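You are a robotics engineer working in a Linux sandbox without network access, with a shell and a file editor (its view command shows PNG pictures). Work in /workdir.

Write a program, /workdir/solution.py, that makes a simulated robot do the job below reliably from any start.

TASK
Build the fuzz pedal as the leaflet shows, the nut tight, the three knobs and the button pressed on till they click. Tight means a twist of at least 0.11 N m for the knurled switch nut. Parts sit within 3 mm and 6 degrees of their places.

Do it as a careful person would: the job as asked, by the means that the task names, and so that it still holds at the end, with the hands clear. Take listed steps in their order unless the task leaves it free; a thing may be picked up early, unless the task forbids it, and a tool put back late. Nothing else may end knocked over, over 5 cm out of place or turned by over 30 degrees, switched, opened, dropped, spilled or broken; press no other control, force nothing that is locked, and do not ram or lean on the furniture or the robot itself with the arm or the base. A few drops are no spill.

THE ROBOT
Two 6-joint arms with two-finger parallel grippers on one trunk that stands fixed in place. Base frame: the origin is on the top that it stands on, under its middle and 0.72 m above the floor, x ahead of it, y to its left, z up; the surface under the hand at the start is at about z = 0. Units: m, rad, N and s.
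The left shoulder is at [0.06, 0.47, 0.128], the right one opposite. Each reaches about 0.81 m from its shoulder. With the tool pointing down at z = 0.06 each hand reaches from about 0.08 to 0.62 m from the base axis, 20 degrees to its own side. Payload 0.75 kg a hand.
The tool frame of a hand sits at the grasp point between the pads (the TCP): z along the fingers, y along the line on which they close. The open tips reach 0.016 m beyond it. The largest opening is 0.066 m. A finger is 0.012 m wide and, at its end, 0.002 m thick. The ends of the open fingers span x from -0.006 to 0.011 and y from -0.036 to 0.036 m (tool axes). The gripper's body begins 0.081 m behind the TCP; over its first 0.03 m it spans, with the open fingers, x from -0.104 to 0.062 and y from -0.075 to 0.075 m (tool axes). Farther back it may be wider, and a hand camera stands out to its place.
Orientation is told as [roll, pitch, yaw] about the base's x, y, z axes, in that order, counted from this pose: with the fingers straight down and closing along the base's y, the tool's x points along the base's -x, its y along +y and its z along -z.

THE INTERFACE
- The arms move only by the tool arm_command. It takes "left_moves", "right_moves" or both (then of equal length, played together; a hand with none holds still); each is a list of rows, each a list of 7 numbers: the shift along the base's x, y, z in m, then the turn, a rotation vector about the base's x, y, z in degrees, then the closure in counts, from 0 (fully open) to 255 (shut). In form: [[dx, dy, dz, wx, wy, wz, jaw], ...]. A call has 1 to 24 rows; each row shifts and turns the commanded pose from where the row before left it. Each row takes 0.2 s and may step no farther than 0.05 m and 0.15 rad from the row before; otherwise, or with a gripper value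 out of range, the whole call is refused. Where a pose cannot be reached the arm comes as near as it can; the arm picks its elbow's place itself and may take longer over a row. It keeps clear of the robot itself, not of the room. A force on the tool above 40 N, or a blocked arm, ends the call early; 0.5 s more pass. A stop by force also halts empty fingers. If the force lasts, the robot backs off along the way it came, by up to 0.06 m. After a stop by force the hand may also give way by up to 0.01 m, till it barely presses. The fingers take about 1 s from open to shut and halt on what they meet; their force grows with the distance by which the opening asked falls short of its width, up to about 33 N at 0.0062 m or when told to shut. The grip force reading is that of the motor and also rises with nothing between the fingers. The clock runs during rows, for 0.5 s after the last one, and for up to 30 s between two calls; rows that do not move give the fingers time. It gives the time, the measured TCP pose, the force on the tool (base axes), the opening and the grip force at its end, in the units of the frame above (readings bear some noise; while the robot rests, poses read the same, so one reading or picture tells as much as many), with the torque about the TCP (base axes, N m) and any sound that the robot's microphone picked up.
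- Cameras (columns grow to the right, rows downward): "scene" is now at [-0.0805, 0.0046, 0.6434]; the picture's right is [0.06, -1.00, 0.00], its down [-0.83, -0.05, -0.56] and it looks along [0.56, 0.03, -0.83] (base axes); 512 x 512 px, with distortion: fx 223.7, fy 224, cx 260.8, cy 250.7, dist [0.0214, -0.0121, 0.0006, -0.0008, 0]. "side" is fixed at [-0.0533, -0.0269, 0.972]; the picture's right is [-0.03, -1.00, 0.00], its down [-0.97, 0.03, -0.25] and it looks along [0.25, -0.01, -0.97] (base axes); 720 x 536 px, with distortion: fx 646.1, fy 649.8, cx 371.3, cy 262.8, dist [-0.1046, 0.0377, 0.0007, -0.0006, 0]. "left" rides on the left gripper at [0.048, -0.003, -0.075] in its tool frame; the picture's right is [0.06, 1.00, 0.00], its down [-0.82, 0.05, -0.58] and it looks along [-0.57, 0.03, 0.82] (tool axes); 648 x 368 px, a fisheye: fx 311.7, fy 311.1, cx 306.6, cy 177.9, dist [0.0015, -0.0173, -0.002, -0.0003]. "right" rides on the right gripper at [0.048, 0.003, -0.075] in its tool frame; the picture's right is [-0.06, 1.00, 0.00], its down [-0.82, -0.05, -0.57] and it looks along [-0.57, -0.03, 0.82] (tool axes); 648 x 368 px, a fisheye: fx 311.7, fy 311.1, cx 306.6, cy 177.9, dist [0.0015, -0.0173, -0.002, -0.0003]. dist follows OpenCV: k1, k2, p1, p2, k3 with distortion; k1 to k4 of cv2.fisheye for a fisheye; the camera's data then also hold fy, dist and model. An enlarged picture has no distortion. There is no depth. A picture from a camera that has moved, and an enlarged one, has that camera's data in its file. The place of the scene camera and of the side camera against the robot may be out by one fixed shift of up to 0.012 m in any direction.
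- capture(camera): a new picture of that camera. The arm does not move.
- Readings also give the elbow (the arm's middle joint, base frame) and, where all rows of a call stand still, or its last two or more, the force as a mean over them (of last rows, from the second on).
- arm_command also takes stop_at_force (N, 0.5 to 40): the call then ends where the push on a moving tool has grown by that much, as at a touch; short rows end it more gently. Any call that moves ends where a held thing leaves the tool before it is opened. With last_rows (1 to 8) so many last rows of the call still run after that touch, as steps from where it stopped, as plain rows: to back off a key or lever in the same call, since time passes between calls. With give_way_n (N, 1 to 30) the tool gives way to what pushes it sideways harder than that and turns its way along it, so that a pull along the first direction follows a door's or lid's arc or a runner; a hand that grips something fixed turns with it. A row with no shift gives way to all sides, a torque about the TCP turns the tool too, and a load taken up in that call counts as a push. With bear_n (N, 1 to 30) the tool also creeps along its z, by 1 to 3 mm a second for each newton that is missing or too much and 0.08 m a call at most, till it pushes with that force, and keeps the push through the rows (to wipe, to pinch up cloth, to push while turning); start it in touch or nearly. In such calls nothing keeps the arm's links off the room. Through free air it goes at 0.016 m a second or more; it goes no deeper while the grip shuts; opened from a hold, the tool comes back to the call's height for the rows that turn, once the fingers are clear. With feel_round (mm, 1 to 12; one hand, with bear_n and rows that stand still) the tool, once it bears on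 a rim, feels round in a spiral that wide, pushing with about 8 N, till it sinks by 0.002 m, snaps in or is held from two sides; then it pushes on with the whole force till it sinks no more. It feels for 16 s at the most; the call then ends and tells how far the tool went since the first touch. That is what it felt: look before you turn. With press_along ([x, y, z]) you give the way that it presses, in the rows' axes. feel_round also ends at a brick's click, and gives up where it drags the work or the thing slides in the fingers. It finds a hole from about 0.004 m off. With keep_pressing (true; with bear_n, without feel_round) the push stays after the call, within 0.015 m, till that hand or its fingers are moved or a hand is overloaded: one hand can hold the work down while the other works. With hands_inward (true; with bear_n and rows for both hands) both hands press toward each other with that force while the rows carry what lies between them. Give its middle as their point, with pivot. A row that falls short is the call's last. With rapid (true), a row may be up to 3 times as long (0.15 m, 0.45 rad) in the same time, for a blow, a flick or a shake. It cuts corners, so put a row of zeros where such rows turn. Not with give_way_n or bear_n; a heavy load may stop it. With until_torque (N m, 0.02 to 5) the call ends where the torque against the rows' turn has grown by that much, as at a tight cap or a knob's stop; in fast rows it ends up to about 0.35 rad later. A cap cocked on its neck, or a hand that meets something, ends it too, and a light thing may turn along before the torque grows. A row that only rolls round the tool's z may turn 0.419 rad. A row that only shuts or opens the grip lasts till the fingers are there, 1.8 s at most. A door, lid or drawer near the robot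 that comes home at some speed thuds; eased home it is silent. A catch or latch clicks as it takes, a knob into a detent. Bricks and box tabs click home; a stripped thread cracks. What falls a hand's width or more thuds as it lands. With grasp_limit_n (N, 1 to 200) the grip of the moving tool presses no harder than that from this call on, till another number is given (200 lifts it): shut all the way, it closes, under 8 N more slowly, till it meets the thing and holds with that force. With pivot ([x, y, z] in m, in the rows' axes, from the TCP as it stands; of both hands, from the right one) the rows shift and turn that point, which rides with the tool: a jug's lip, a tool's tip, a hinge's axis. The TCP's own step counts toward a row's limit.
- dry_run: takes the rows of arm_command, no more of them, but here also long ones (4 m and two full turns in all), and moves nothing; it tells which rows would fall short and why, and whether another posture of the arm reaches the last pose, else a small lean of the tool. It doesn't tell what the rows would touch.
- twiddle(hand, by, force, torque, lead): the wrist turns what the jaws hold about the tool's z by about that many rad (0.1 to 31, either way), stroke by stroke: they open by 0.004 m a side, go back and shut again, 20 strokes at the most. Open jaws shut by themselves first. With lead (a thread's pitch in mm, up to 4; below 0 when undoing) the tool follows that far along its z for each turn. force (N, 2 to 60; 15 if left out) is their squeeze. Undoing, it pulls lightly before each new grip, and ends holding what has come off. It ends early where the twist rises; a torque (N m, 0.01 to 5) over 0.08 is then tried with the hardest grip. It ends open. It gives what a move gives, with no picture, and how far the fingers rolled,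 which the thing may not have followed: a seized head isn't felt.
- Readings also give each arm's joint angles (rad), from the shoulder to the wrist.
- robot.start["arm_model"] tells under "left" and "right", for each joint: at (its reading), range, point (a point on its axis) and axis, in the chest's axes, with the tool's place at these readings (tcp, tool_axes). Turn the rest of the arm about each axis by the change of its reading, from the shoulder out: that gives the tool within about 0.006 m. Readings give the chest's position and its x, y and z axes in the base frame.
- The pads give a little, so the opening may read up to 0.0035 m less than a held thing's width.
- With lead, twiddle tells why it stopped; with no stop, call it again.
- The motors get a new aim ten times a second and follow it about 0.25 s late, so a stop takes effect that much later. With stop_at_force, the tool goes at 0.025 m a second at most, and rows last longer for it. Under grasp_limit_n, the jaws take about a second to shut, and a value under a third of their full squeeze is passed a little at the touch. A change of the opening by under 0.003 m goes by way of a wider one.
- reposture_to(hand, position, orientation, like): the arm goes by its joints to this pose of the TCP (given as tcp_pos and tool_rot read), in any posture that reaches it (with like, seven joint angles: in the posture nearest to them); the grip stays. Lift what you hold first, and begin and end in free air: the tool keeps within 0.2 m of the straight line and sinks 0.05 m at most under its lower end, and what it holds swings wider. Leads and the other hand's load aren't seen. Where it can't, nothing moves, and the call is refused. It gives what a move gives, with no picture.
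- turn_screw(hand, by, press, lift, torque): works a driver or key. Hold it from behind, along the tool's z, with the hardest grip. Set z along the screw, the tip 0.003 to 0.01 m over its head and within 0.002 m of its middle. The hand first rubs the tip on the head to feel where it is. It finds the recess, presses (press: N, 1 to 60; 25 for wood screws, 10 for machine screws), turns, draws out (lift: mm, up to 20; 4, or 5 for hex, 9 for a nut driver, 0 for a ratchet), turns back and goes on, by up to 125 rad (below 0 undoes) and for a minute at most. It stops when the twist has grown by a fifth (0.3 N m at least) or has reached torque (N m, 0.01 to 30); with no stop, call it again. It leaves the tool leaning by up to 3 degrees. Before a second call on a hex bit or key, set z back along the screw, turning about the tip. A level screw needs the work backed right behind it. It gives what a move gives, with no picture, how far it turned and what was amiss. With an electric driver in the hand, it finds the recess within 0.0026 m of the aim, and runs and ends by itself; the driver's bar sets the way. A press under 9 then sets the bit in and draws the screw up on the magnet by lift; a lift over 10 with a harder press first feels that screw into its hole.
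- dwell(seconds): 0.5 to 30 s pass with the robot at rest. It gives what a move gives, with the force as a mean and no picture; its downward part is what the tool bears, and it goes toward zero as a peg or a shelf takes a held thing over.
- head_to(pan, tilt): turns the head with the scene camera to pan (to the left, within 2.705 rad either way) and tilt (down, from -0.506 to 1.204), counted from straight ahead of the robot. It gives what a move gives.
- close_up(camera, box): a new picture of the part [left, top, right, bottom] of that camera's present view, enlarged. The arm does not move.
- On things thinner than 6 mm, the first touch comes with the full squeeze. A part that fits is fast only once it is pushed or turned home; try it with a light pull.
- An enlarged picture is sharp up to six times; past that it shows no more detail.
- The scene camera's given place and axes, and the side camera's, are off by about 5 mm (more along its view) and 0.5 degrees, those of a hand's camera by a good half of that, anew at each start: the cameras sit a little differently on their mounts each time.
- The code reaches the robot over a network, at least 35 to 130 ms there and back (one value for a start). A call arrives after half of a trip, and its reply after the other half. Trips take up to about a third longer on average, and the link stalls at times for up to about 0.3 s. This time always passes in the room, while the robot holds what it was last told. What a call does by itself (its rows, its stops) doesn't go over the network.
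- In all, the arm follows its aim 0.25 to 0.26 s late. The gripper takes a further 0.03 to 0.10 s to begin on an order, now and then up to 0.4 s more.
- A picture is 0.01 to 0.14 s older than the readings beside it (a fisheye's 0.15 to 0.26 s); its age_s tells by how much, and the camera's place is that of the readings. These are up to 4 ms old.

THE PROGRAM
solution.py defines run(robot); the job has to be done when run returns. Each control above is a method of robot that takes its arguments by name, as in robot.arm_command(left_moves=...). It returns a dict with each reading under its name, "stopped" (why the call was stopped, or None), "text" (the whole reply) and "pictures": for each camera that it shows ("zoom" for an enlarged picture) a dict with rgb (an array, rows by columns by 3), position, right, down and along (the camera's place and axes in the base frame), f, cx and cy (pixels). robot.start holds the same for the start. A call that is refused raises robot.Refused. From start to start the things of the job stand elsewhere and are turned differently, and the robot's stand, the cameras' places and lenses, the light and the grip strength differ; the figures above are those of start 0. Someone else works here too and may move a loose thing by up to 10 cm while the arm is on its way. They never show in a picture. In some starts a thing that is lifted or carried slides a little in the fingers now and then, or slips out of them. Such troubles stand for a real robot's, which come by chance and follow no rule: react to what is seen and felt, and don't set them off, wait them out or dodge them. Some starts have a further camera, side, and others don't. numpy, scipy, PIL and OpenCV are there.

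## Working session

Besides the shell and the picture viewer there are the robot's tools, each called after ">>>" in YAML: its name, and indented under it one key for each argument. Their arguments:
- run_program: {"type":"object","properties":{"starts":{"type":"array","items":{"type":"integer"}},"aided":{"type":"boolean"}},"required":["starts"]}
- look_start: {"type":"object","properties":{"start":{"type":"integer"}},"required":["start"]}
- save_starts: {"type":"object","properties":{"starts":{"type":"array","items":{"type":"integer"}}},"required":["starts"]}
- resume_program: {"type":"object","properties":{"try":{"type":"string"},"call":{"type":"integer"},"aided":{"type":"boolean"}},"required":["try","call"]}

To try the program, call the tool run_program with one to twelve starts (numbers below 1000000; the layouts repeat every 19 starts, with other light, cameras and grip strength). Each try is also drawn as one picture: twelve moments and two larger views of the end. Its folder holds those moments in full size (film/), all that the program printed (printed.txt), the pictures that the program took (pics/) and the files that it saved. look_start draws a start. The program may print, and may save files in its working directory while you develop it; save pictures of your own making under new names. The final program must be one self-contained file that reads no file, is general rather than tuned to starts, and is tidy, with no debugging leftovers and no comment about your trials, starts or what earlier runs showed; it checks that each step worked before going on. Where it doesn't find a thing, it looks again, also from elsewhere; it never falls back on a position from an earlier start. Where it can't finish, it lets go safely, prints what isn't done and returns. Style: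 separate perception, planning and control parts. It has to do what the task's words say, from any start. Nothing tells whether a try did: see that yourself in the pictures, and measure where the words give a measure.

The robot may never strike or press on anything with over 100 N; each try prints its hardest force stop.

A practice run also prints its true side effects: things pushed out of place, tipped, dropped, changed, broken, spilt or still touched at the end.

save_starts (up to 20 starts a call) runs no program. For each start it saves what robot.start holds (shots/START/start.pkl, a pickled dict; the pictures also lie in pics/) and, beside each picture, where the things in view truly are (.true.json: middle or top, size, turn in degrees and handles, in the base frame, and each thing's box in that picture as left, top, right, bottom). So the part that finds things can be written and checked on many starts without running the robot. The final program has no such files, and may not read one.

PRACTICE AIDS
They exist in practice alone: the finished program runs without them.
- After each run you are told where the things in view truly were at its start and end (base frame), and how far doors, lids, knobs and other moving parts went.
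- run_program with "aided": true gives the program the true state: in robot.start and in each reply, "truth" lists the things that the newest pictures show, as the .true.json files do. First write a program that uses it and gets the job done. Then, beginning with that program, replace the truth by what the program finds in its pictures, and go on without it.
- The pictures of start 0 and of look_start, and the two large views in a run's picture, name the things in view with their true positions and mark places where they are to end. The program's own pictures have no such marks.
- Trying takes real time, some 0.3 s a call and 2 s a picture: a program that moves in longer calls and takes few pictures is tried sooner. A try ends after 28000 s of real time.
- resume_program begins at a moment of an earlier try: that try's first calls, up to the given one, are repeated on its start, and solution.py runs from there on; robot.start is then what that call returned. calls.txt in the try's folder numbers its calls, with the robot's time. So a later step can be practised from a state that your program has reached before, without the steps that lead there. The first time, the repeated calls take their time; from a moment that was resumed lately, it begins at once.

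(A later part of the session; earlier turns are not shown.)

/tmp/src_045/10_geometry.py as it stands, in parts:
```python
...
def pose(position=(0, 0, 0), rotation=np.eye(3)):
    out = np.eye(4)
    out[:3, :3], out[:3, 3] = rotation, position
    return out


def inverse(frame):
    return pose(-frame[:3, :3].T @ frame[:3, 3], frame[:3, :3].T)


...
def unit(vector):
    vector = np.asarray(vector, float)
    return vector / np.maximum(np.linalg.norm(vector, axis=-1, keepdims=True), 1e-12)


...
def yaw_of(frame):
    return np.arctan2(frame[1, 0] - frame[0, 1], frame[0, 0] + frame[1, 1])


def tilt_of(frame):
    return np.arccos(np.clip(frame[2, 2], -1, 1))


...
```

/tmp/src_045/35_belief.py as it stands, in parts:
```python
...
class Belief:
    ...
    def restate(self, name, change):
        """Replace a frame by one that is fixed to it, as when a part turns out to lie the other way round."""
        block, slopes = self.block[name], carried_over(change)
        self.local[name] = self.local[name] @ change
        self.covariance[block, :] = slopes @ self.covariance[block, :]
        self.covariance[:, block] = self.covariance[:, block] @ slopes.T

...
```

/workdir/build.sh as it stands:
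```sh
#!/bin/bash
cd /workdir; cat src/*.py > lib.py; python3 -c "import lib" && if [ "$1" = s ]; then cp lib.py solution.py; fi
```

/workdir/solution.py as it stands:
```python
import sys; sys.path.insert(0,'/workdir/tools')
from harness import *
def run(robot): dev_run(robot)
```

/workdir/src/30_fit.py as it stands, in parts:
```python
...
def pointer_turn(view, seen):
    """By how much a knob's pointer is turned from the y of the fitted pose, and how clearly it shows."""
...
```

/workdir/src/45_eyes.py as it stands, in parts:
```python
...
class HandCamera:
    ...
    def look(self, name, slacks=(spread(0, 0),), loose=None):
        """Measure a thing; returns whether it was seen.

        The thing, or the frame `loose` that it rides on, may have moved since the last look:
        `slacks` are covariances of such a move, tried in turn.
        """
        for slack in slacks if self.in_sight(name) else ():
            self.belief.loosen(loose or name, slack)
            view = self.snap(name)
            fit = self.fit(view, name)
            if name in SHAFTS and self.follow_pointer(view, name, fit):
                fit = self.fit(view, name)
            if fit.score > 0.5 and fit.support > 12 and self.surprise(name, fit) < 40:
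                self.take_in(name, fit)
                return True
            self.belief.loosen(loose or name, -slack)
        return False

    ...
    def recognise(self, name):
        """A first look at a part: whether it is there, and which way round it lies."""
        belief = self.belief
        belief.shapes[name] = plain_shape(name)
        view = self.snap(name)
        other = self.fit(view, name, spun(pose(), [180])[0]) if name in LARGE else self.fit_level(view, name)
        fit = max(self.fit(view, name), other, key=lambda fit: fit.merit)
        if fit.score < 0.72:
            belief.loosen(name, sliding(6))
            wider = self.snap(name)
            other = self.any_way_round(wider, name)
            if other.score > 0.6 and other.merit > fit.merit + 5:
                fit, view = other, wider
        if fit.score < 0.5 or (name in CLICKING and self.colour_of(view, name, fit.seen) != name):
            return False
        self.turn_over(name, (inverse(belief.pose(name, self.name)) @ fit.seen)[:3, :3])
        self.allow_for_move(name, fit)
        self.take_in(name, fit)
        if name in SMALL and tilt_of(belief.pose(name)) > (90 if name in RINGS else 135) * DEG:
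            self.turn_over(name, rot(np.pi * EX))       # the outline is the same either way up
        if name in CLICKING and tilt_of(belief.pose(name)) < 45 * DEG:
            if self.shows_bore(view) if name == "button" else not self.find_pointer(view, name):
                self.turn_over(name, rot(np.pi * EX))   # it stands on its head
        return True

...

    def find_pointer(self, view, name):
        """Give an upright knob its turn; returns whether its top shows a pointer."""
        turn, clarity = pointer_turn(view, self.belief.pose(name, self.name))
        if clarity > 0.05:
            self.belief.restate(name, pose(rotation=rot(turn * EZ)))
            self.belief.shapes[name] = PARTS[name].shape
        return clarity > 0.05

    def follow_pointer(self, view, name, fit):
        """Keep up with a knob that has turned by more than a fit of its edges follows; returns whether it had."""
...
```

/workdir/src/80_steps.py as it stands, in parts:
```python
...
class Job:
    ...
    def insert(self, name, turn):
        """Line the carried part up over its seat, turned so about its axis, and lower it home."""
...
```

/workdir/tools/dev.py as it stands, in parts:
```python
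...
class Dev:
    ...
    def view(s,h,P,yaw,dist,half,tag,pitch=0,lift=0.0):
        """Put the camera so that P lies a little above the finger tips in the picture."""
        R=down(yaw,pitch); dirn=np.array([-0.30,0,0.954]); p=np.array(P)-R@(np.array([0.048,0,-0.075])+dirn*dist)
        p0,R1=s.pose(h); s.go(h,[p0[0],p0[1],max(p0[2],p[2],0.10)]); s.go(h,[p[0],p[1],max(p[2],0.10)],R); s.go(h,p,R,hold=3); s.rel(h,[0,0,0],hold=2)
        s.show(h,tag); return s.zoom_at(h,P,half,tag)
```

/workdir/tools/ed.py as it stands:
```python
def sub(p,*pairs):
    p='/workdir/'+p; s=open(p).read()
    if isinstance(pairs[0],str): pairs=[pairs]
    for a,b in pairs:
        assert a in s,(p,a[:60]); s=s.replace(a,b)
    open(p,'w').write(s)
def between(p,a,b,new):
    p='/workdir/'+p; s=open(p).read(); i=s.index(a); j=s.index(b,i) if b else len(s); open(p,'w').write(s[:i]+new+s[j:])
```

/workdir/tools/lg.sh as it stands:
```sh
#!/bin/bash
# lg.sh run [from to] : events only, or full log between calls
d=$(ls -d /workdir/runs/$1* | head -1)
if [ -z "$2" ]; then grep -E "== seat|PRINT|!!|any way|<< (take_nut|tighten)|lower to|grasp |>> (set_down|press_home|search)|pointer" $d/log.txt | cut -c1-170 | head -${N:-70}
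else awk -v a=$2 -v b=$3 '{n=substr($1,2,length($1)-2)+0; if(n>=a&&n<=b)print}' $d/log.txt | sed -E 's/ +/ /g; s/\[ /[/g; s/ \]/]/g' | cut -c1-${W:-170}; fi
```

```bash
cd /workdir && python3 - <<'E'
import sys; sys.path.insert(0,'tools')
from ed import *
between('src/45_eyes.py','    def find_pointer(',None,'''    def find_pointer(self, view, name, seen):
        """Give an upright knob its turn, from a pose that fits its outline; returns whether its top shows a pointer."""
        turn, clarity = pointer_turn(view, seen)
        if clarity > 0.06:
            turn += yaw_of(inverse(self.belief.pose(name, self.name)) @ seen)
            self.belief.restate(name, pose(rotation=rot(turn * EZ)))
            self.belief.shapes[name] = PARTS[name].shape
        return clarity > 0.06


''')
sub('src/45_eyes.py','''            if name in SHAFTS and self.follow_pointer(view, name, fit):
                fit = self.fit(view, name)
''','''            if name in SHAFTS and self.shows_top(fit) and self.find_pointer(view, name, fit.seen):
                fit = self.fit(view, name)      # a knob may turn by more than a fit of its edges follows
''')
sub('src/45_eyes.py','not self.find_pointer(view, name):','not self.find_pointer(view, name, belief.pose(name, self.name)):')
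sub('src/45_eyes.py','''    def find_pointer(''','''    def shows_top(self, fit):
        """Whether a fitted part stands about upright with its top in view."""
        upright = tilt_of(self.belief.pose(self.name) @ fit.seen) < 45 * DEG
        return fit.score > 0.4 and upright and unit(fit.seen[:3, 3]) @ fit.seen[:3, 2] < -0.25

    def find_pointer(''')
E
sed -n 1,300p src/40_survey.py; cat src/60_grasps.py
```

```text
# ======================================================================================
# Perception: the table as the scene camera sees it
# ======================================================================================

# Redness, blueness and brightness against the green mat (logarithms), and how much each may differ.
COLOURS = {
    "mat": ((0, 0, -0.2), (0.06, 0.06, 0.6)),
    "tray": ((0.05, 0.19, 0), (0.04, 0.045, 0.3)),
    "base": ((0.15, 0.1, 0.15), (0.06, 0.045, 0.7)),
    "battery": ((0.22, -0.8, 0.35), (0.14, 0.4, 0.4)),
    "board": ((-0.37, -0.26, -0.7), (0.19, 0.17, 0.9)),
    "shell": ((0.68, -0.7, 0), (0.17, 0.25, 0.5)),
    "washer": ((0.11, 0.11, 0.5), (0.07, 0.06, 0.35)),
    "nut": ((0.14, 0.075, 0), (0.1, 0.045, 0.6)),
    "red": ((1.15, 0, -0.8), (0.3, 0.15, 0.6)),
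    "cream": ((0.15, -0.04, 0.4), (0.08, 0.06, 0.3)),
    "blue": ((-0.22, 0.55, -0.3), (0.15, 0.15, 0.4)),
    "button": ((0.56, 0.8, -0.9), (0.15, 0.15, 0.8)),
}
LARGE = ("shell", "base", "board", "battery")
SMALL = ("button", "red", "blue", "washer", "cream", "nut")
PALE = ("base", "washer", "cream")
FEET = ("left foot", "right foot", "post's foot")


def tones(light):
    return np.stack([light[..., 0] - light[..., 1], light[..., 2] - light[..., 1], light[..., 1]], -1)


def along_sight(camera, point, height):
    """The place at this height that shows in the camera where the point does."""
    eye = camera[:3, 3]
    return eye + (point - eye) * (eye[2] - height) / (eye[2] - point[2])


class TableMap:
    """Pictures laid flat on the table, in colours relative to the mat; rows run along x, columns along y."""

    CELL, LOW, SIZE, HEIGHT = 1.0 * MM, np.array([-0.07, -0.5]), (640, 1040), 8 * MM

    def __init__(self, views, camera):
        self.views, self.camera = views, camera
        cells = self.place(np.indices(self.SIZE).reshape(2, -1).T)
        in_camera = apply(inverse(camera), cells)
        light, inset = np.zeros((*self.SIZE, 3), np.float32), np.zeros(self.SIZE)
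        for view in views:
            pixels = view.project(in_camera).reshape(*self.SIZE, 2).astype(np.float32)
            depth = np.minimum(pixels, view.size - 1 - pixels).min(2)
            colours = cv2.remap(np.log(view.rgb.astype(np.float32) + 10), pixels, None, cv2.INTER_LINEAR)
            light[depth > inset], inset = colours[depth > inset], np.maximum(inset, depth)
        self.known = inset > 0
        light = cv2.GaussianBlur(light, (0, 0), 0.8)
        self.colour = self.against_mat(light)
        self.white = np.median((self.colour - tones(light))[self.known], 0)
        self.glaring = light.max(2) > np.log(190)

    def place(self, cells):
        cells = np.atleast_2d(cells)
        return np.c_[self.LOW + cells * self.CELL, np.full(len(cells), self.HEIGHT)]

    def cells(self, points):
        """Where points above the table show in the map."""
        eye = self.camera[:3, 3]
        flat = eye[:2] + (points[:, :2] - eye[:2]) * (eye[2] - self.HEIGHT) / (eye[2] - points[:, 2:])
        return (flat - self.LOW) / self.CELL

    def against_mat(self, light):
        """Redness, blueness and brightness (as logarithms) less those of the mat nearby."""
        colour = tones(light)
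        coarse, known = colour[::4, ::4], self.known[::4, ::4]
        greenness = -coarse[..., :2].sum(2)
        usual = np.median(coarse[known & (greenness > np.percentile(greenness[known], 50))], 0)
        mat = np.broadcast_to(usual, coarse.shape)
        for tolerance, reach in (((0.07, 0.07, 0.6), 20), ((0.045, 0.045, 0.35), 12)):
            weight = cv2.erode((known & np.all(np.abs(coarse - mat) < tolerance, 2)).astype(np.float32), np.ones((3, 3)))
            mat = ((cv2.GaussianBlur(coarse * weight[..., None], (0, 0), reach) + 1e-3 * mat)
                   / (cv2.GaussianBlur(weight, (0, 0), reach)[..., None] + 1e-3))
        return colour - cv2.resize(mat.astype(np.float32), self.SIZE[::-1])

    def likeness(self, name, leeway=1):
        """How well each cell suits a thing's colour; a pale thing that glares may be bleached to white."""
        usual, tolerance = np.float32(COLOURS[name])
        error = (self.colour - usual) / tolerance
        if name in PALE:
            bleach = (self.white - usual) / tolerance * np.float32([1, 1, 0])
            error -= (self.glaring * np.clip(error @ bleach / (bleach @ bleach + 1e-6), 0, 1))[..., None] * bleach
        like = self.known * np.exp(-0.25 * ((error / leeway) ** 2).sum(2) ** 2)
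        return like if leeway == 1 else like * (1 - self.likeness("mat")) * (1 - self.likeness("tray"))

    def covered(self, shape, frame, rim=2):
        """The cells in which a thing shows, with a rim of so many cells."""
        mask = np.zeros(self.SIZE, np.uint8)
        for corners in shape.pieces:
            cells = self.cells(np.minimum(apply(frame, corners), (1, 1, 0.3)))
            cv2.fillConvexPoly(mask, cv2.convexHull(np.int32(cells[:, ::-1])), 1)
        return cv2.dilate(mask, np.ones((2 * rim + 1,) * 2)) > 0

    def spots(self, name, free, leeway):
        """The likeliest places of a part, by colour and size, in the free cells: (likeness, point)."""
        like = self.likeness(name, leeway) * free
        size = np.ptp(PARTS[name].shape.corners(), axis=0)[:2].min() / self.CELL
        if name in LARGE:
            response = cv2.GaussianBlur(like, (0, 0), 0.3 * size)
        else:
            radius = np.hypot(*np.mgrid[-22:23, -22:23]) / (size / 2)
            body = (radius < 1) & (radius > 0.6 * (name in RINGS))
            rest = ~body & (np.abs(radius - 1.2) > 0.2) & (radius < 1.8)
            response = cv2.filter2D(like, -1, np.float32(body / body.sum() - rest / rest.sum()))
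        peaks = np.argwhere((response == cv2.dilate(response, np.ones((25, 25)))) & (response > 0.08) & free)
        strengths = response[tuple(peaks.T)]
        return [(strengths[k], self.place(peaks[k])[0]) for k in np.argsort(-strengths)[:4]]

    def trays(self):
        """The middle, turn and size (mm) of each grey tray."""
        grey = cv2.morphologyEx(np.uint8(self.likeness("tray") > 0.4), cv2.MORPH_OPEN, np.ones((7, 7)))
        for outline in cv2.findContours(grey, cv2.RETR_EXTERNAL, cv2.CHAIN_APPROX_SIMPLE)[0]:
            if cv2.contourArea(outline) > 5000:
                middle, size, turn = cv2.minAreaRect(outline[:, 0, ::-1].copy())
                yield self.place(np.array(middle))[0], turn * DEG, np.array(size) + 8

    def back_edge(self):
        """How far ahead the mat is free: up to the leaflets, or else as far as the map goes."""
        share = (self.likeness("mat") > 0.3)[:, 480:900].mean(1)
        covered = np.flatnonzero((share < 0.12) & (np.arange(len(share)) > 380))
        return self.place(np.array([covered[0] if len(covered) else len(share), 520]))[0]

    def view_of(self, point):
        """The picture that has the point farthest from its border."""
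        seen = apply(inverse(self.camera), [point])
        return max(self.views, key=lambda view: np.minimum(view.project(seen), view.size - view.project(seen)).min())

    def raised(self, point, height):
        return along_sight(self.camera, point, height)


class Survey:
    """Finds things on the table, mainly with the scene camera, and enters them in the belief."""

    NAME = "scene camera"

    def __init__(self, robot, belief, mistaken=()):
        self.robot, self.belief = robot, belief
        robot.head_to(pan=0.0, tilt=1.1)
        self.whole = View(robot.capture(camera="scene")["pictures"]["scene"])
        belief.place(self.NAME, None, self.whole.frame, spread(8 * MM, 0.5 * DEG))
        self.mistaken = list(mistaken)      # (name, place) of finds that a closer look did not bear out
        self.rough = set()                  # the parts that no hand's camera has seen yet

    def picture(self, points):
        """An enlarged picture that takes in these points."""
        pixels = self.whole.project(apply(inverse(self.whole.frame), points))
        box = np.clip([pixels.min(0), pixels.max(0)], 0, self.whole.size - 1)
        return View(self.robot.close_up(camera="scene", box=[int(edge) for edge in box.ravel()])["pictures"]["zoom"])

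    def table_map(self):
        views = [self.picture([(x, y + side, 0) for x in xs for side in (-0.17, 0.17)])
                 for xs in ((-0.06, 0.3), (0.22, 0.6)) for y in (-0.33, -0.1, 0.13, 0.36)]
        return TableMap(views, self.belief.pose(self.NAME))

    def enter(self, name, shape, frame, covariance, camera, height_doubt):
        """Enter a thing as seen from a camera, whose errors it shares; its distance follows from its height."""
        seen = inverse(self.belief.pose(camera)) @ frame
        sight = np.r_[unit(seen[:3, :3].T @ seen[:3, 3]), 0, 0, 0]
        self.belief.shapes[name] = shape
        self.belief.place(name, camera, seen, covariance + 0.1 ** 2 * np.outer(sight, sight))
        self.belief.attach(name, None)
        self.belief.observe_height(name, frame, height_doubt)

    def furnish(self, table):
        """Enter what stays where it is: the trays, the leaflets and the microphone."""
        close = spread(1 * MM, 0.01 * DEG)
        for k, (middle, turn, size) in enumerate(table.trays()):
            self.enter(f"tray {k}", tray_shape(*size), pose(middle * (1, 1, 0), rot(turn * EZ)), close, self.NAME, 1 * MM)
        edge = table.raised(table.back_edge(), 0.0)
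        self.enter("leaflets", leaflet_shape(), pose(edge), close, self.NAME, 1 * MM)
        self.find_microphone([edge[0] - 0.03], 14)

    def find_microphone(self, distances, margin, least=-1):
        """Enter the microphone, which hangs about this far ahead, with so many millimetres of room round it."""
        view = self.picture([(x + more, y, z) for x in distances for more in (-0.07, 0.03) for y in (-0.35, 0.35) for z in (0.15, 0.4)])
        camera, shape = self.belief.pose(self.NAME), microphone_shape()
        tried = [slide(view, shape, inverse(camera) @ pose((x, y, 0)), 0.035 * view.f / 0.6, 0)
                 for x in distances for y in np.arange(-0.32, 0.33, 0.04)]
        score, seen = max(tried, key=lambda entry: entry[0])
        if score > least:
            spot = along_sight(camera, apply(camera @ seen, shape.middle()), shape.middle()[2]) * (1, 1, 0)
            spot[0] -= np.clip(spot[0] - max(distances), 0.012, 0.04)       # its distance is unsure, and nearer is safer
            self.enter("microphone", pillar((24 + margin, 226 - margin, 480)), pose(spot), spread(1 * MM, 0.01 * DEG), self.NAME, 1 * MM)

    def floor_under(self, table, point, name):
        """The height of what a part lies on if it shows at this point of the map: mat, tray or shell."""
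        heights = np.arange(40, 0, -1) * MM
        sight = np.array([table.raised(point, height) for height in heights])
        inside = [shape.distance(apply(inverse(self.belief.pose(other)), sight)) < 0.5 * MM
                  for other, shape in self.belief.shapes.items()
                  if other.startswith("tray") or (other == "shell" and name in SMALL)]
        return max([0.0, *heights[np.any(inside, 0)]]) if inside else 0.0

    def free_cells(self, table, name, taken):
        """Where the map can show this part rather than one of the things named."""
        free = np.ones(table.SIZE, bool)
        for other in (*FEET, "leaflets", *taken):
            if other != name and other in self.belief.shapes:
                rim = 16 if other in FEET and name in SMALL else 2
                free &= ~table.covered(self.belief.shapes[other], self.belief.pose(other), rim)
        return free

    def mistakes_at(self, name, point):
        return sum(other == name and np.hypot(*(place - point)[:2]) < 0.025 for other, place in self.mistaken)

    def fit_at(self, table, name, point):
        """The best fit of a part's edges at a spot of the map, however it is turned there."""
        shape, view, back = plain_shape(name), table.view_of(point), inverse(table.camera)
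        floor = self.floor_under(table, point, name) * (0.5 if name in LARGE else 2 if name == "washer" else 1)
        shows_at = {"base": 5 * MM, "board": 5 * MM}.get(name, 1.5 * shape.middle()[2])
        frame = pose(table.raised(point, floor + shows_at) * (1, 1, 0) + floor * EZ)
        tilt = {"base": 0.5, "shell": 4}.get(name, 7)
        covariance = spread(3 * MM, np.array([tilt, tilt, 3]) * DEG)
        if name in LARGE:
            candidates = [back @ turned for turned in spun(frame, range(0, 360, 8))]
            fit = best_of(view, shape, candidates, 0.3 * np.ptp(shape.corners(), axis=0).max(), covariance)
        else:
            fit = locate(view, shape, back @ frame, covariance, keep=1)
        found = table.camera @ fit.seen if name in LARGE or fit.score > 0.5 else frame
        if name in (*SMALL, "battery"):     # its tilt cannot be told from so far away
            found = pose(apply(found, shape.middle()) - shape.middle(), rot(yaw_of(found) * EZ))
        return fit.score, pose(table.raised(found[:3, 3], floor), found[:3, :3])

    def find(self, table, name, taken, leeway=1):
        """The pose at which the map shows a part, or None."""
        spots = table.spots(name, self.free_cells(table, name, taken), leeway)
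        strongest = max((strength for strength, point in spots if not self.mistakes_at(name, point)), default=0)
        best = (0.6, None)
        for strength, point in spots:
            if strength > 0.5 * strongest or name in SMALL:
                score, frame = self.fit_at(table, name, point)
                raised = name == "washer" and frame[2, 3] > 0       # a flat washer is laid out where fingers can take it
                merit = score + strength * (1 + raised) if name in SMALL else 1.5 * score + 0.3 * strength
                best = max(best, (merit - 0.55 * self.mistakes_at(name, frame[:3, 3]), frame), key=lambda entry: entry[0])
        return best[1]

    def update(self, table, camera=NAME):
        """Enter the loose parts and the pedal wherever they are not yet known to be."""
        belief = self.belief
        pedal = belief.riders("base")
        placed = [name for name in belief.shapes if belief.parent[name] in ("base", *HANDS)]
        for name in (*LARGE, *SMALL):
            shows = "shell" if name == "base" and "shell" in pedal else name
            if name in placed:
                continue
            taken = [other for other in (LARGE if name in LARGE else PARTS)
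                     if not (name == "base" and other in ("base", *pedal)) and belief.parent.get(other) not in HANDS]
            frame = self.find(table, shows, taken)
            if frame is None and name not in belief.shapes:
                frame = self.find(table, shows, [other for other in taken if other not in LARGE])
            if frame is None and name not in belief.shapes:
                frame = self.find(table, shows, taken, leeway=2.5)
            if frame is not None:
                if name == "base":
                    frame = levelled(frame if shows == name else frame @ inverse(belief.local[shows]))
                if name not in belief.shapes or np.hypot(*(belief.pose(name) - frame)[:2, 3]) > 0.015:
                    tilt = 1 if name == "base" else 8
                    self.enter(name, plain_shape(name), frame, spread(3.5 * MM, np.array([tilt, tilt, 4]) * DEG), camera, 4 * MM)
                    self.rough.add(name)


# ======================================================================================
# Planning: grasps and places
# ======================================================================================

LEANS = (0, 10, -10, 20, -20, 30, -30, 45, -45, 135, -135)


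@dataclass
class Goal:
    frame: np.ndarray       # a pose in which to set a part down
    cost: float = 0.0
    is_seat: bool = False


@dataclass
class Grasp:
    hand: str
    tool: np.ndarray        # the tool's pose in the part's frame
    width: float            # of the part between the pads (mm)
    opening: float          # of the fingers on the way in (mm)
    cost: float


def backed(tool, distance):
    return tool @ pose((0, 0, -distance))


def gripping_pose(grip, turn, lean):
    return pose(np.array(grip.centre) * MM, rot(turn * DEG * EZ) @ DOWN @ rot(lean * DEG * EY)) @ pose(-PADS)


def lean_cost(tool):
    return (np.arccos(np.clip(-tool[2, 2], -1, 1)) / (20 * DEG)) ** 2


def stance_cost(room, chain, tool, opening, lift):
    """How awkward it is to stand at this tool pose and to leave it by `lift`; inf where it cannot be."""
    raised = chain.posture(shifted(tool, lift))
    angles = None if raised is None else chain.posture(tool, raised)
    if angles is None:
        return np.inf
    gap = min(room.arm_gap(chain, posture, hand_balls(opening)) for posture in (angles, (angles + raised) / 2, raised))
    if gap < -1.5 * MM:
        return np.inf
    return (lean_cost(tool) + (max(1.5 - angles[2], 0) / 0.25) ** 2 + (max(6 * MM - gap, 0) / (2.5 * MM)) ** 2
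            + 12 * (gap < 1 * MM) + 0.05 * angles[5] ** 2 + 10 * max(abs(angles[5]) - 2.5, 0))


def choose_stance(belief, tools, opening, handicaps, without=()):
    """The cost, hand and tool pose of the handiest stance among these; `handicaps` gives a cost for each hand."""
    room = Room(belief, without)
    options = [(handicap + stance_cost(room, belief.true_chain(hand), tool, opening, 0.03 * EZ), hand, tool)
               for hand, handicap in handicaps.items() for tool in tools]
    return min(options, key=lambda entry: entry[0])


def lookouts(point):
    """Tool poses from which the hand's camera has a point in the middle of its picture."""
    return [backed(pose(point, rot(turn * DEG * EZ) @ DOWN @ rot(lean * DEG * EY)), 0.085)
            for turn in range(0, 360, 45) for lean in (0, 25, -25)]


def choose_goal(room, chain, in_part, width, goals, known, limit=np.inf):
    """The cost of the handiest goal for a part that is held so, and that goal; `known` keeps the stances tried."""
    best = (limit, None)
    for goal in goals:
        tool = goal.frame @ in_part
        if goal.cost + lean_cost(tool) < best[0] and lean_cost(tool) < (3 if goal.is_seat else 8):
            key = (id(chain), width, *np.round(tool[:3].ravel(), 4) + 0.0)
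            if key not in known:
                known[key] = stance_cost(room, chain, tool, min(width + 5, FULL_OPENING), 0.06 * EZ)
            best = min(best, (goal.cost + known[key], goal), key=lambda entry: entry[0])
    return best


def choose_grasp(belief, name, goals, handicaps, failed):
    """The handiest grasp that both takes the part from where it lies and sets it at one of the goals, or None.

    `handicaps` gives a cost for each hand; `failed` lists the grasps of this part that went wrong.
    """
    lying, room, known = belief.pose(name), Room(belief, [name]), {}
    chains = {hand: belief.true_chain(hand) for hand in handicaps}
    best = Grasp(None, None, 0, 0, 50)
    for lean, hand, grip in itertools.product(LEANS, handicaps, PARTS[name].grips):
        for turn in grip.turns:
            in_part = gripping_pose(grip, turn, lean)
            tool = lying @ in_part
            least = min(goal.cost + lean_cost(goal.frame @ in_part) for goal in goals)
            extra = handicaps[hand] + grip.cost + sum(3 for other in failed if other.hand == hand and np.abs(other.tool - in_part).max() < 0.4)
            for spare, cost in ((14, extra), (8, extra + 1), (5, extra + 4)):
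                if cost + lean_cost(tool) + least < best.cost and lean_cost(tool) < 8:
                    opening = min(grip.width + spare, FULL_OPENING)
                    cost += stance_cost(room, chains[hand], tool, opening, -0.05 * tool[:3, 2])
                    setting, goal = choose_goal(room, chains[hand], in_part, grip.width, goals, known, best.cost - cost)
                    if goal is not None:
                        best = Grasp(hand, in_part, grip.width, opening, cost + setting)
    return best if best.hand else None


def place_cost(belief, room, name, frame):
    """How poor a place this is for a part (far from a shoulder, near the post, hemmed in), and its clearance."""
    spots = apply(frame, np.array([(*SWITCH, 0), (*SHAFTS["red"], 0), (*SHAFTS["cream"], 0)] if name == "base" else [(0, 0, 0)]) * MM)
    near, far = sorted(np.hypot(*(spots - chain.points[0])[:, :2].T).max() for chain in belief.chains.values())
    if name == "base":      # what only the far hand reaches can be passed across by way of the mat
        far = min(far, 0.585)
    from_post = np.hypot(*spots[:, :2].T) - (0.18, 0.15, 0.15)[:len(spots)]
    headroom = room.gap(pose(), np.array([(*spot[:2], 0.2, radius) for spot, radius in zip(spots, (0.11, 0.08, 0.08))]))
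    gap = room.gap(frame, load_balls(PARTS[name].shape, pose()))
    shortfalls = (near - 0.52) / 0.02, (far - 0.52) / 0.02, -from_post.min() / 0.012, (0.01 - headroom) / 0.01, (0.028 - gap) / 0.009
    return (np.maximum(shortfalls, 0) ** 2).sum(), gap


def free_places(belief, name, count):
    """The best places on the open mat where the hands can get at a part, as goals."""
    room, goals = Room(belief, [name, *belief.riders(name)]), []
    turns = range(0, 360, 30) if name == "base" else (0, 45, 90, 135) if name in LARGE else (0,)
    for x, y in itertools.product(np.arange(0.125, 0.37, 0.015), np.arange(-0.18, 0.181, 0.015)):
        if room.gap(pose((x, y, 0)), np.zeros((1, 4))) > 0.015:
            for frame in spun(pose((x, y, 0)), turns):
                cost, gap = place_cost(belief, room, name, frame)
                goals.append(Goal(frame, cost + 5 * np.hypot(x - 0.2, y) + 100 * (gap < 7 * MM)))
    return sorted(goals, key=lambda goal: goal.cost)[:count]
```

```bash
cd /workdir && ./build.sh; W=150 tools/lg.sh 045_start64 79 92 | grep -v "t=" ; echo; W=150 tools/lg.sh 045_start87 138 152| grep -v "t="; echo; W=150 tools/lg.sh 045_start75 178 200; echo; W=150 tools/lg.sh 045_start66 305 318| grep -v "t="
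```

```text
[80] >> recognise board
[81] fit board 0.20 64 chi 1792 f876 innov [37.9 19.5 -18.4 8. -6.6 175.5] sd [6.6 7. 4.2 8. 8. 4.2] 0.6s
[81] fit board 0.15 47 chi 26 f876 innov [25.9 24.7 -6.5 -0.9 -14.2 -1.4] sd [6.6 7. 4.2 8. 8. 4.2] 0.6s
[82] any way board 0.10 tilt 168 9.5s
[82] << recognise False
[82] !! trouble Trouble('the circuit board is not where it was seen')
[82] PRINT the circuit board is not where it was seen
[82] >> recover

[138] >> recognise shell
[139] fit shell 0.74 162 chi 1951 f667 innov [-0.8 0.2 4.7 -1.8 -0.1 -179.8] sd [7.1 7.2 4.1 8. 8. 4.1] 0.3s
[139] fit shell 0.95 209 chi 1 f667 innov [-0.8 0.2 4.7 -0. 1. 0.2] sd [7.1 7.2 4.1 8. 8. 4.1] 0.2s
[139] << recognise True
[139] grasp shell ('left', 'cost 1.8 open 66 z in part', array([-0. , -0.17, -0.98]), 'cam side', array([-1., -0.])) 0.1s
[141] fit shell 0.16 35 chi 59 f640 innov [-6.7 -1.1 1. -0.4 0.9 -1.6] sd [1. 1.9 0.9 0.4 0.4 0.3] 0.1s
[141] >> recognise shell
[142] fit shell 0.17 36 chi 161369 f643 innov [-7.2 -3.8 -0.5 1.4 1.5 178.6] sd [1. 1.9 0.9 0.4 0.4 0.3] 0.2s
[142] fit shell 0.16 35 chi 58 f643 innov [-6.5 -1.6 1.6 -0.4 0.9 -1.6] sd [1. 1.9 0.9 0.4 0.4 0.3] 0.2s
[143] any way shell 0.67 tilt 101 2.8s
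[143] << recognise True
[143] !! trouble Trouble('the shell does not lie as it seemed to')
[143] PRINT the shell does not lie as it seemed to
[143] >> recover

[178] fit board 0.73 223 chi 1 f1192 innov [-1.4 0.2 0.1 -0. 0.3 0.1] sd [1.3 0.9 1.1 1.5 1.5 1.5] 0.5s
[178] == seat board clicked False [0.3 0.5 0.2 0. -0. 0.1] true [0. 0. 1. 0. 0. 0.] tilt 0 True
[178] == step shell t=265
[178] >> pick shell
[178] grasp shell ('left', 'cost 3.0 open 66 z in part', array([-0. , -0.17, -0.98]), 'cam side', array([-0.9, -0.3])) 0.4s
[179] t=271 l 17 [76.4 171.4 4.9] p [223.4 123.8 91.3] F [6.3, -12.4, 0.8] Tz -0.11 w 66.0 0.1 
[180] t=276 l 19 [71.9 171.7 8.5] p [296.2 294.3 104.] F [8.0, -4.7, -1.9] Tz 0.0 w 66.0 0.1 
[180] >> recognise shell
[181] fit shell 0.73 162 chi 1960 f702 innov [3.8 -4.6 6.5 -0.9 -1.2 -179.7] sd [5.1 6.6 4. 8. 8. 4.1] 0.3s
[181] fit shell 0.95 210 chi 3 f702 innov [3.9 -4.6 6.4 -0.7 0.4 0.3] sd [5.1 6.6 4. 8. 8. 4.1] 0.2s
[181] << recognise True
[181] grasp shell ('left', 'cost 3.0 open 66 z in part', array([-0. , -0.17, -0.98]), 'cam side', array([-0.9, -0.3])) 0.3s
[182] t=279 l 5 [-8.2 -11.4 -28.9] p [288.4 284.2 80.3] F [3.2, -0.9, 5.0] Tz -0.14 w 66.0 0.1 
[183] fit shell 0.95 206 chi 0 f690 innov [0.6 0.1 0.3 0.1 -0.1 -0.] sd [1.4 1.4 0.9 0.3 0.5 0.3] 0.2s
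[184] t=281 l 5 [-1.7 -2.2 -8.2] p [286.3 281.7 71.4] F [3.0, -0.8, 5.2] Tz -0.19 w 66.0 0.0 
[185] t=283 l 7 [-6.1 -6.9 -33.7] p [281. 274.6 38.2] F [2.0, -1.1, 5.9] Tz -0.13 w 66.0 0.1 
[186] fit shell 0.04 9 chi 2 f539 innov [1.1 1.8 -0. 0.6 0.5 -1.1] sd [1.5 1.4 1. 1.5 1.5 1.5] 0.2s
[187] fit shell 0.05 10 chi 5 f482 innov [-1.9 5.6 -3.1 -2.4 7.3 0.8] sd [3.3 3.3 3.1 8. 8. 8.] 0.2s
[188] t=285 l 3 [-0.2 0.5 -1.8] p [280.9 274.6 36.5] F [1.7, -1.5, 5.1] Tz -0.12 w 66.0 0.0 
[189] t=286 l 1 [0. 0. 0.] p [279.8 274. 35.2] F [1.4, -1.1, 0.7] Tz 0.02 w 0.0 23.3 
[189] !! trouble Trouble('the shell is not well between the fingers')
[189] PRINT the shell is not well between the fingers
[189] >> recover
[190] t=288 l 2 [1.6 -1.9 3.1] p [279.5 273.8 35.2] F [-1.0, 0.1, -2.4] Tz 0.06 w 66.2 0.0 
[191] t=288 l 1 [0. 0. 0.] p [279.5 273.8 35.3] F [-0.9, 0.4, -1.7] Tz 0.01 w 66.2 0.1 
[192] t=291 l 8 [0.9 -0.7 53.7] p [278.6 273.8 85.4] F [0.4, -0.9, -7.2] Tz 0.08 w 66.2 0.0 
[193] t=293 l 10 [-9.5 171.4 114.] p [271.2 442.1 201.] F [-0.2, -0.7, -6.5] Tz 0.0 w 66.2 0.0 

[306] fit nut 0.00 1 chi 0 f1673 innov [0.1 0.3 0.1 0.1 -0. -0.] sd [1.3 1.5 1.4 0.7 0.6 8.8] 0.1s
[306] >> recognise nut
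[307] level nut 0.00 0 merit -109 tilt 0
[307] fit nut 0.00 0 chi 0 f1661 innov [-0. 0.2 0.1 0. 0. -0.] sd [1.3 1.5 1.4 0.7 0.6 8.8] 0.1s
[308] any way nut 0.14 tilt 92 0.7s
[308] << recognise False
[308] !! trouble Trouble('the nut is not where it was seen')
[308] PRINT the nut is not where it was seen
[308] >> recover
```

```bash
cd /workdir && cat src/50_kinematics.py src/55_room.py; awk 'length>130' lib.py | wc -l; awk '{print length}' lib.py | sort -n | tail -3; python3 -m pyflakes lib.py 2>&1 | head; python3 - <<'E'
import ast,re
s=open('/workdir/lib.py').read(); t=ast.parse(s)
names=[n.name for n in ast.walk(t) if isinstance(n,(ast.FunctionDef,ast.ClassDef))]
names+=[x.id for n in ast.walk(t) if isinstance(n,ast.Assign) for x in n.targets if isinstance(x,ast.Name) and x.id.isupper()]
names+=[x.attr for n in ast.walk(t) if isinstance(n,ast.Assign) for tt in n.targets for x in ast.walk(tt) if isinstance(x,ast.Attribute)]
print([n for n in set(names) if len(re.findall(r'\b'+n+r'\b',s))<2])
E
```

```text
# ======================================================================================
# Planning: kinematics
# ======================================================================================

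DOWN = np.diag([-1.0, 1.0, -1.0])


def read_pose(readings, hand):
    turn = Rotation.from_euler("xyz", readings[hand + "_tool_rot"]).as_matrix()
    return pose(readings[hand + "_tcp_pos"], turn @ DOWN)


class Chain:
    """The six joints of one arm, from the model that the robot gives of itself."""

    def __init__(self, start, hand):
        model = start["arm_model"][hand]
        self.used = [k for k, axis in enumerate(model["axis"]) if np.any(axis)]
        chest = pose(start["chest position"], np.array(start["chest axes"]).T)
        self.zero = np.array(model["at"])[self.used]
        self.low, self.high = np.array(model["range"])[self.used].T
        self.points = apply(chest, np.array(model["point"])[self.used])
        self.axes = unit(np.array(model["axis"])[self.used]) @ chest[:3, :3].T
        left, _, right = np.linalg.svd(np.array(model["tool_axes"]).T)
        self.tool = chest @ pose(model["tcp"], left @ right)

    def links(self, angles):
        """The tool's pose, and a point on each joint's axis with that axis."""
        turn, shift = np.eye(3), np.zeros(3)
        points, axes = np.zeros((6, 3)), np.zeros((6, 3))
        for k, change in enumerate(angles - self.zero):
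            points[k], axes[k] = turn @ self.points[k] + shift, turn @ self.axes[k]
            turn = turn @ rot(self.axes[k] * change)
            shift = points[k] - turn @ self.points[k]
        return pose(shift, turn) @ self.tool, points, axes

    def forward(self, angles):
        return self.links(angles)[0]

    def jacobian(self, angles):
        """The tool's pose, and its step (in its own axes) for a turn of each joint."""
        tool, points, axes = self.links(angles)
        return tool, np.c_[np.cross(axes, tool[:3, 3] - points) @ tool[:3, :3], axes @ tool[:3, :3]].T

    def solve(self, target, near):
        """Joint angles that reach the pose, found from a posture nearby; None if there are none."""
        angles = np.array(near, float)
        for _ in range(20):
            tool, slopes = self.jacobian(angles)
            error = offset(tool, target)
            if np.abs(error).max() < 2e-5:
                return angles
            step = np.linalg.solve(slopes.T @ slopes + 1e-7 * np.eye(6), slopes.T @ error)
            angles += step * min(1.0, 0.5 / np.abs(step).max())
        return None

    def posture(self, target, near=None):
        """Joint angles for the pose with the elbow up and bent and every joint well in range, or None."""
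        wrist = target[:3, 3] - 0.2 * target[:3, 2] - self.points[1]
        if np.linalg.norm(wrist) > 0.59:
            return None
        fresh = near is None
        if fresh:
            near = np.array([self.axes[0, 2] * np.arctan2(wrist[1], wrist[0]), 0.2, 1.6, 0.0, 1.3, 0.0])
            tool, slopes = self.jacobian(near)
            near[5] = np.sign(slopes[5, 5]) * yaw_of(inverse(tool) @ target)
        angles = self.solve(target, near)
        if angles is None:
            return None
        if fresh:
            angles[5] = wrap(angles[5])
        return angles if self.is_easy(angles, 0.12) else None

    def is_easy(self, angles, spare=0.0):
        """Whether the joints are off their stops and elbow and wrist are bent, with this much to spare."""
        return np.all((angles > self.low + 0.03 + spare) & (angles < self.high - 0.03 - spare)) and min(angles[2] - 0.43, angles[4] - 0.13) > spare

    def line(self, start, end, spacing=0.02):
        """Postures that take the tool straight from one to the other, the last joint turning evenly."""
        first, last = (self.forward(np.r_[angles[:5], 0]) for angles in (start, end))
        count = 1 + int(max(np.linalg.norm(last[:3, 3] - first[:3, 3]) / spacing, np.abs(end - start).max() / 0.25))
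        postures, near = [], np.r_[start[:5], 0]
        for share in np.arange(1, count + 1) / count:
            near = self.solve(blend(first, last, share), near)
            if near is None or np.any((near < self.low) | (near > self.high)):
                return None
            postures.append(near + (0, 0, 0, 0, 0, start[5] + share * (end[5] - start[5])))
        return postures


# ======================================================================================
# Planning: clearance and routes
# ======================================================================================

HAND_BALLS = np.array([(48, 0, -75, 17), (-72, 0, -118, 38), (0, 0, -135, 42), (0, 0, -170, 42), (0, 0, -205, 45)]
                      + [(0, y, -98, 32) for y in (-52, -26, 0, 26, 52)]) * MM


@functools.lru_cache(maxsize=64)
def hand_balls(opening):
    """Balls (x, y, z, radius) in the tool frame that stand for the hand at an opening in millimetres."""
    fingers = [(2.4 + x * (5 + 0.35 * up), side * (opening / 2 + out), 16 - up, 0)
               for up in (0, 3, 6, 10, 14, 19, 25, 32, 40, 50, 60, 72) for side in (-1, 1)
               for x in (-1, -0.5, 0, 0.5, 1) for out in (0.1 * up, min(1.5 + 0.35 * up, 22))]
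    return np.vstack([np.array(fingers) * MM, HAND_BALLS])


def load_balls(shape, in_tool):
    """Points on the box round a carried part, in the tool frame."""
    low, high = shape.bounds()
    grid = [np.linspace(a, b, 2 + int((b - a) / 0.015)) for a, b in zip(low, high)]
    points = apply(in_tool, list(itertools.product(*grid)))
    return np.c_[points, np.zeros(len(points))]


class Room:
    """The things that stand about, as they are now believed to stand."""

    def __init__(self, belief, without=()):
        self.things = []
        for name, shape in belief.shapes.items():
            if name not in without and not belief.goes_with_hand(name):
                frame, (low, high) = belief.pose(name), shape.bounds()
                berth = belief.berth * (name in ("microphone", "leaflets"))
                self.things.append((shape, inverse(frame), apply(frame, shape.middle()), np.linalg.norm(high - low) / 2, berth))

    def gap(self, frame, balls, most=0.03):
        """The least distance between the things and these balls, given in a frame."""
        points, gap = apply(frame, balls[:, :3]), most
        for shape, back, middle, radius, berth in self.things:
            near = np.linalg.norm(points - middle, axis=1) - balls[:, 3] < radius + berth + gap
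            if near.any():
                gap = min(gap, (shape.distance(apply(back, points[near])) - balls[near, 3]).min() - berth)
        return gap

    def arm_gap(self, chain, angles, balls):
        """The clearance of hand and forearm; the fingertips may come down to the table."""
        tool, points, _ = chain.links(angles)
        forearm = np.c_[np.linspace(points[4], points[2], 8), np.full(8, 0.045)]
        over_table = apply(tool, balls[:, :3])[:, 2] - balls[:, 3]
        over_table[balls[:, 2] > 0] += 4 * MM
        return min(self.gap(tool, balls), self.gap(pose(), forearm), over_table.min())


def ready_pose(hand, x=0.22, y=0.24, z=0.13, turn=45):
    """The tool pointing down on the hand's own side, with the camera facing the middle of the table."""
    side = 1 if hand == "left" else -1
    return pose((x, side * y, z), rot(-side * turn * DEG * EZ) @ DOWN)


LEVERS = np.array([0.4, 0.45, 0.3, 0.2, 0.2, 0.1])      # roughly how far the hand moves for a turn of each joint


def joint_line(start, end):
    count = 1 + int(np.linalg.norm((end - start) * LEVERS) / 0.015)
    return list(np.linspace(start, end, count + 1)[1:])


def plain_ways(chain, start, end):
    """Lists of postures that take the tool from one to the other: straight, then over ever higher arches."""
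    ends = [chain.forward(angles) for angles in (start, end)]
    top = max(frame[2, 3] for frame in ends)
    for rise in (None, 0.0, 0.025, 0.05, 0.09):
        stops = [start, end]
        if rise is not None:
            stops[1:1] = [chain.solve(shifted(frame, (top + rise - frame[2, 3]) * EZ), angles)
                          for frame, angles in zip(ends, (start, end))]
        if all(stop is not None for stop in stops):
            legs = [chain.line(a, b) for a, b in zip(stops, stops[1:])]
            if all(leg is not None for leg in legs):
                yield sum(legs, [])


def winding_way(is_clear, chain, start, end):
    """Postures from one to the other, found by growing a random tree from each till the two meet; or None."""
    random, trees = np.random.default_rng(0), ([[start]], [[end]])

    def grow(tree, target):
        path = tree[np.argmin(np.linalg.norm((np.array([path[-1] for path in tree]) - target) * LEVERS, axis=1))]
        for angles in joint_line(path[-1], target):
            if not is_clear(angles):
                return path, False
            path = path + [angles]
            tree.append(path)
        return path, True

    def somewhere(tree):
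        """A posture near one in the tree or, every other time, one over the open middle of the table."""
        near = tree[random.integers(len(tree))][-1]
        place = random.uniform((0.14, -0.12, 0.06), (0.28, 0.12, 0.18)) + (0, chain.forward(near)[1, 3], 0)
        middle = chain.posture(pose(place, DOWN)) if random.random() < 0.5 else None
        if middle is None:
            return near + random.normal(0, 0.045 / LEVERS)
        return np.r_[middle[:5], random.choice([start[5], end[5], near[5]])]

    for side in (0, 1) * 250:
        path = grow(trees[side], somewhere(trees[side]))[0]
        other, met = grow(trees[1 - side], path[-1])
        if met:
            return straightened(is_clear, other + path[::-1] if side else path + other[::-1])
    return None


def straightened(is_clear, path):
    """The postures after the first of a path, with every corner cut that can be."""
    postures, here = [], 0
    while here < len(path) - 1:
        there = next((k for k in range(len(path) - 1, here + 1, -2) if all(map(is_clear, joint_line(path[here], path[k])))), here + 1)
        postures, here = postures + joint_line(path[here], path[there]), there
    return postures


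def route(room, chain, start, end, balls):
    """The plainest way between two postures that keeps well clear, else one that touches nothing, else None.

    Near its ends a way need be no clearer than they are.
    """
    ends = np.array([chain.forward(angles) for angles in (start, end)])
    end_gaps = np.array([room.arm_gap(chain, angles, balls) for angles in (start, end)])
    if end_gaps[1] < -3 * MM:
        return None

    def is_clear(angles, wanted):
        tool = chain.forward(angles)
        if not chain.is_easy(angles) or tool[2, 2] > max(ends[:, 2, 2].max() + 0.05, -0.75):
            return False
        eased = end_gaps + 0.4 * np.maximum(np.linalg.norm(tool[:3, 3] - ends[:, :3, 3], axis=1) - 0.03, 0)
        return room.arm_gap(chain, angles, balls) > min(eased.min() - 1 * MM, wanted)

    for wanted in (15 * MM, 7 * MM, 1 * MM):
        check = functools.partial(is_clear, wanted=wanted)
        postures = next((way for way in plain_ways(chain, start, end) if all(map(check, way))), None)
        if postures is None and wanted < 10 * MM:
            postures = winding_way(check, chain, start, end)
        if postures is not None:
            return postures
    return None


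12
143
143
147
python3.13: No module named pyflakes
[]
```

```bash
cd /workdir && grep -n '.\{126,\}' src/*.py
```

```text
src/20_shape.py:67:        self.hull([corner + sign * radius * axis for corner in itertools.product(*inner) for axis in np.eye(3) for sign in (-1, 1)])
src/30_fit.py:197:    slid = [slide(view, shape, guess, radius, level, blockers) for guess in guesses(view, shape, prior, covariance, blockers, level)]
src/30_fit.py:214:    return max((locate(view, shape, seen, covariance, blockers, keep=2) for _, seen in slid[:keep]), key=lambda fit: fit.score)
src/40_survey.py:180:        view = self.picture([(x + more, y, z) for x in distances for more in (-0.07, 0.03) for y in (-0.35, 0.35) for z in (0.15, 0.4)])
src/40_survey.py:188:            self.enter("microphone", pillar((24 + margin, 226 - margin, 480)), pose(spot), spread(1 * MM, 0.01 * DEG), self.NAME, 1 * MM)
src/40_survey.py:263:                    self.enter(name, plain_shape(name), frame, spread(3.5 * MM, np.array([tilt, tilt, 4]) * DEG), camera, 4 * MM)
src/45_eyes.py:154:            fits.append(best_of(view, shape, candidates, reach, spread(4 * MM, 7 * DEG), self.blockers(name), 2 if roll else 5))
src/45_eyes.py:161:        hues = tones(np.log(colours_at(view, seen, points) + 10))[0] - np.median(tones(np.log(view.rgb[::8, ::8] + 10.0)), (0, 1))
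src/45_eyes.py:187:            if self.shows_bore(view) if name == "button" else not self.find_pointer(view, name, belief.pose(name, self.name)):
src/45_eyes.py:195:        self.belief.loosen(name, spread(np.sqrt(excess + (2 * MM) ** 2), np.array([0, 0, 5] if name == "base" else [5, 5, 5]) * DEG))
src/50_kinematics.py:76:        return np.all((angles > self.low + 0.03 + spare) & (angles < self.high - 0.03 - spare)) and min(angles[2] - 0.43, angles[4] - 0.13) > spare
src/55_room.py:35:                self.things.append((shape, inverse(frame), apply(frame, shape.middle()), np.linalg.norm(high - low) / 2, berth))
src/55_room.py:118:        there = next((k for k in range(len(path) - 1, here + 1, -2) if all(map(is_clear, joint_line(path[here], path[k])))), here + 1)
src/60_grasps.py:89:            extra = handicaps[hand] + grip.cost + sum(3 for other in failed if other.hand == hand and np.abs(other.tool - in_part).max() < 0.4)
src/60_grasps.py:102:    spots = apply(frame, np.array([(*SWITCH, 0), (*SHAFTS["red"], 0), (*SHAFTS["cream"], 0)] if name == "base" else [(0, 0, 0)]) * MM)
src/60_grasps.py:109:    shortfalls = (near - 0.52) / 0.02, (far - 0.52) / 0.02, -from_post.min() / 0.012, (0.01 - headroom) / 0.01, (0.028 - gap) / 0.009
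src/70_arm.py:215:            way = max(ways, key=lambda way: sum(room.gap(shifted(self.tool, share * way), HAND_BALLS, 0.1) for share in (0.2, 0.5, 1)))
src/80_steps.py:117:        marks = [name for name in ("base", "board", "battery", "shell") if name in belief.shapes and belief.parent[name] is None]
src/80_steps.py:226:        """Look at a part that the hand holds, nears or has just let go, which may have shifted; returns whether it was seen."""
src/80_steps.py:301:                sides = [resting(name, 90), resting(name, -90)] if name in LARGE else spun(resting(name, 90), range(0, 360, 45))
src/80_steps.py:373:        goal = choose_goal(Room(belief), belief.true_chain(arm.hand), belief.pose(arm.hand, name), round(arm.width), goals, {})[1]
src/80_steps.py:515:        sits = aside < (2.0 if name == "battery" else 2.6) * MM and -3 * MM < above < allowed and angle < (8 if PARTS[name].round else 4) * DEG
```

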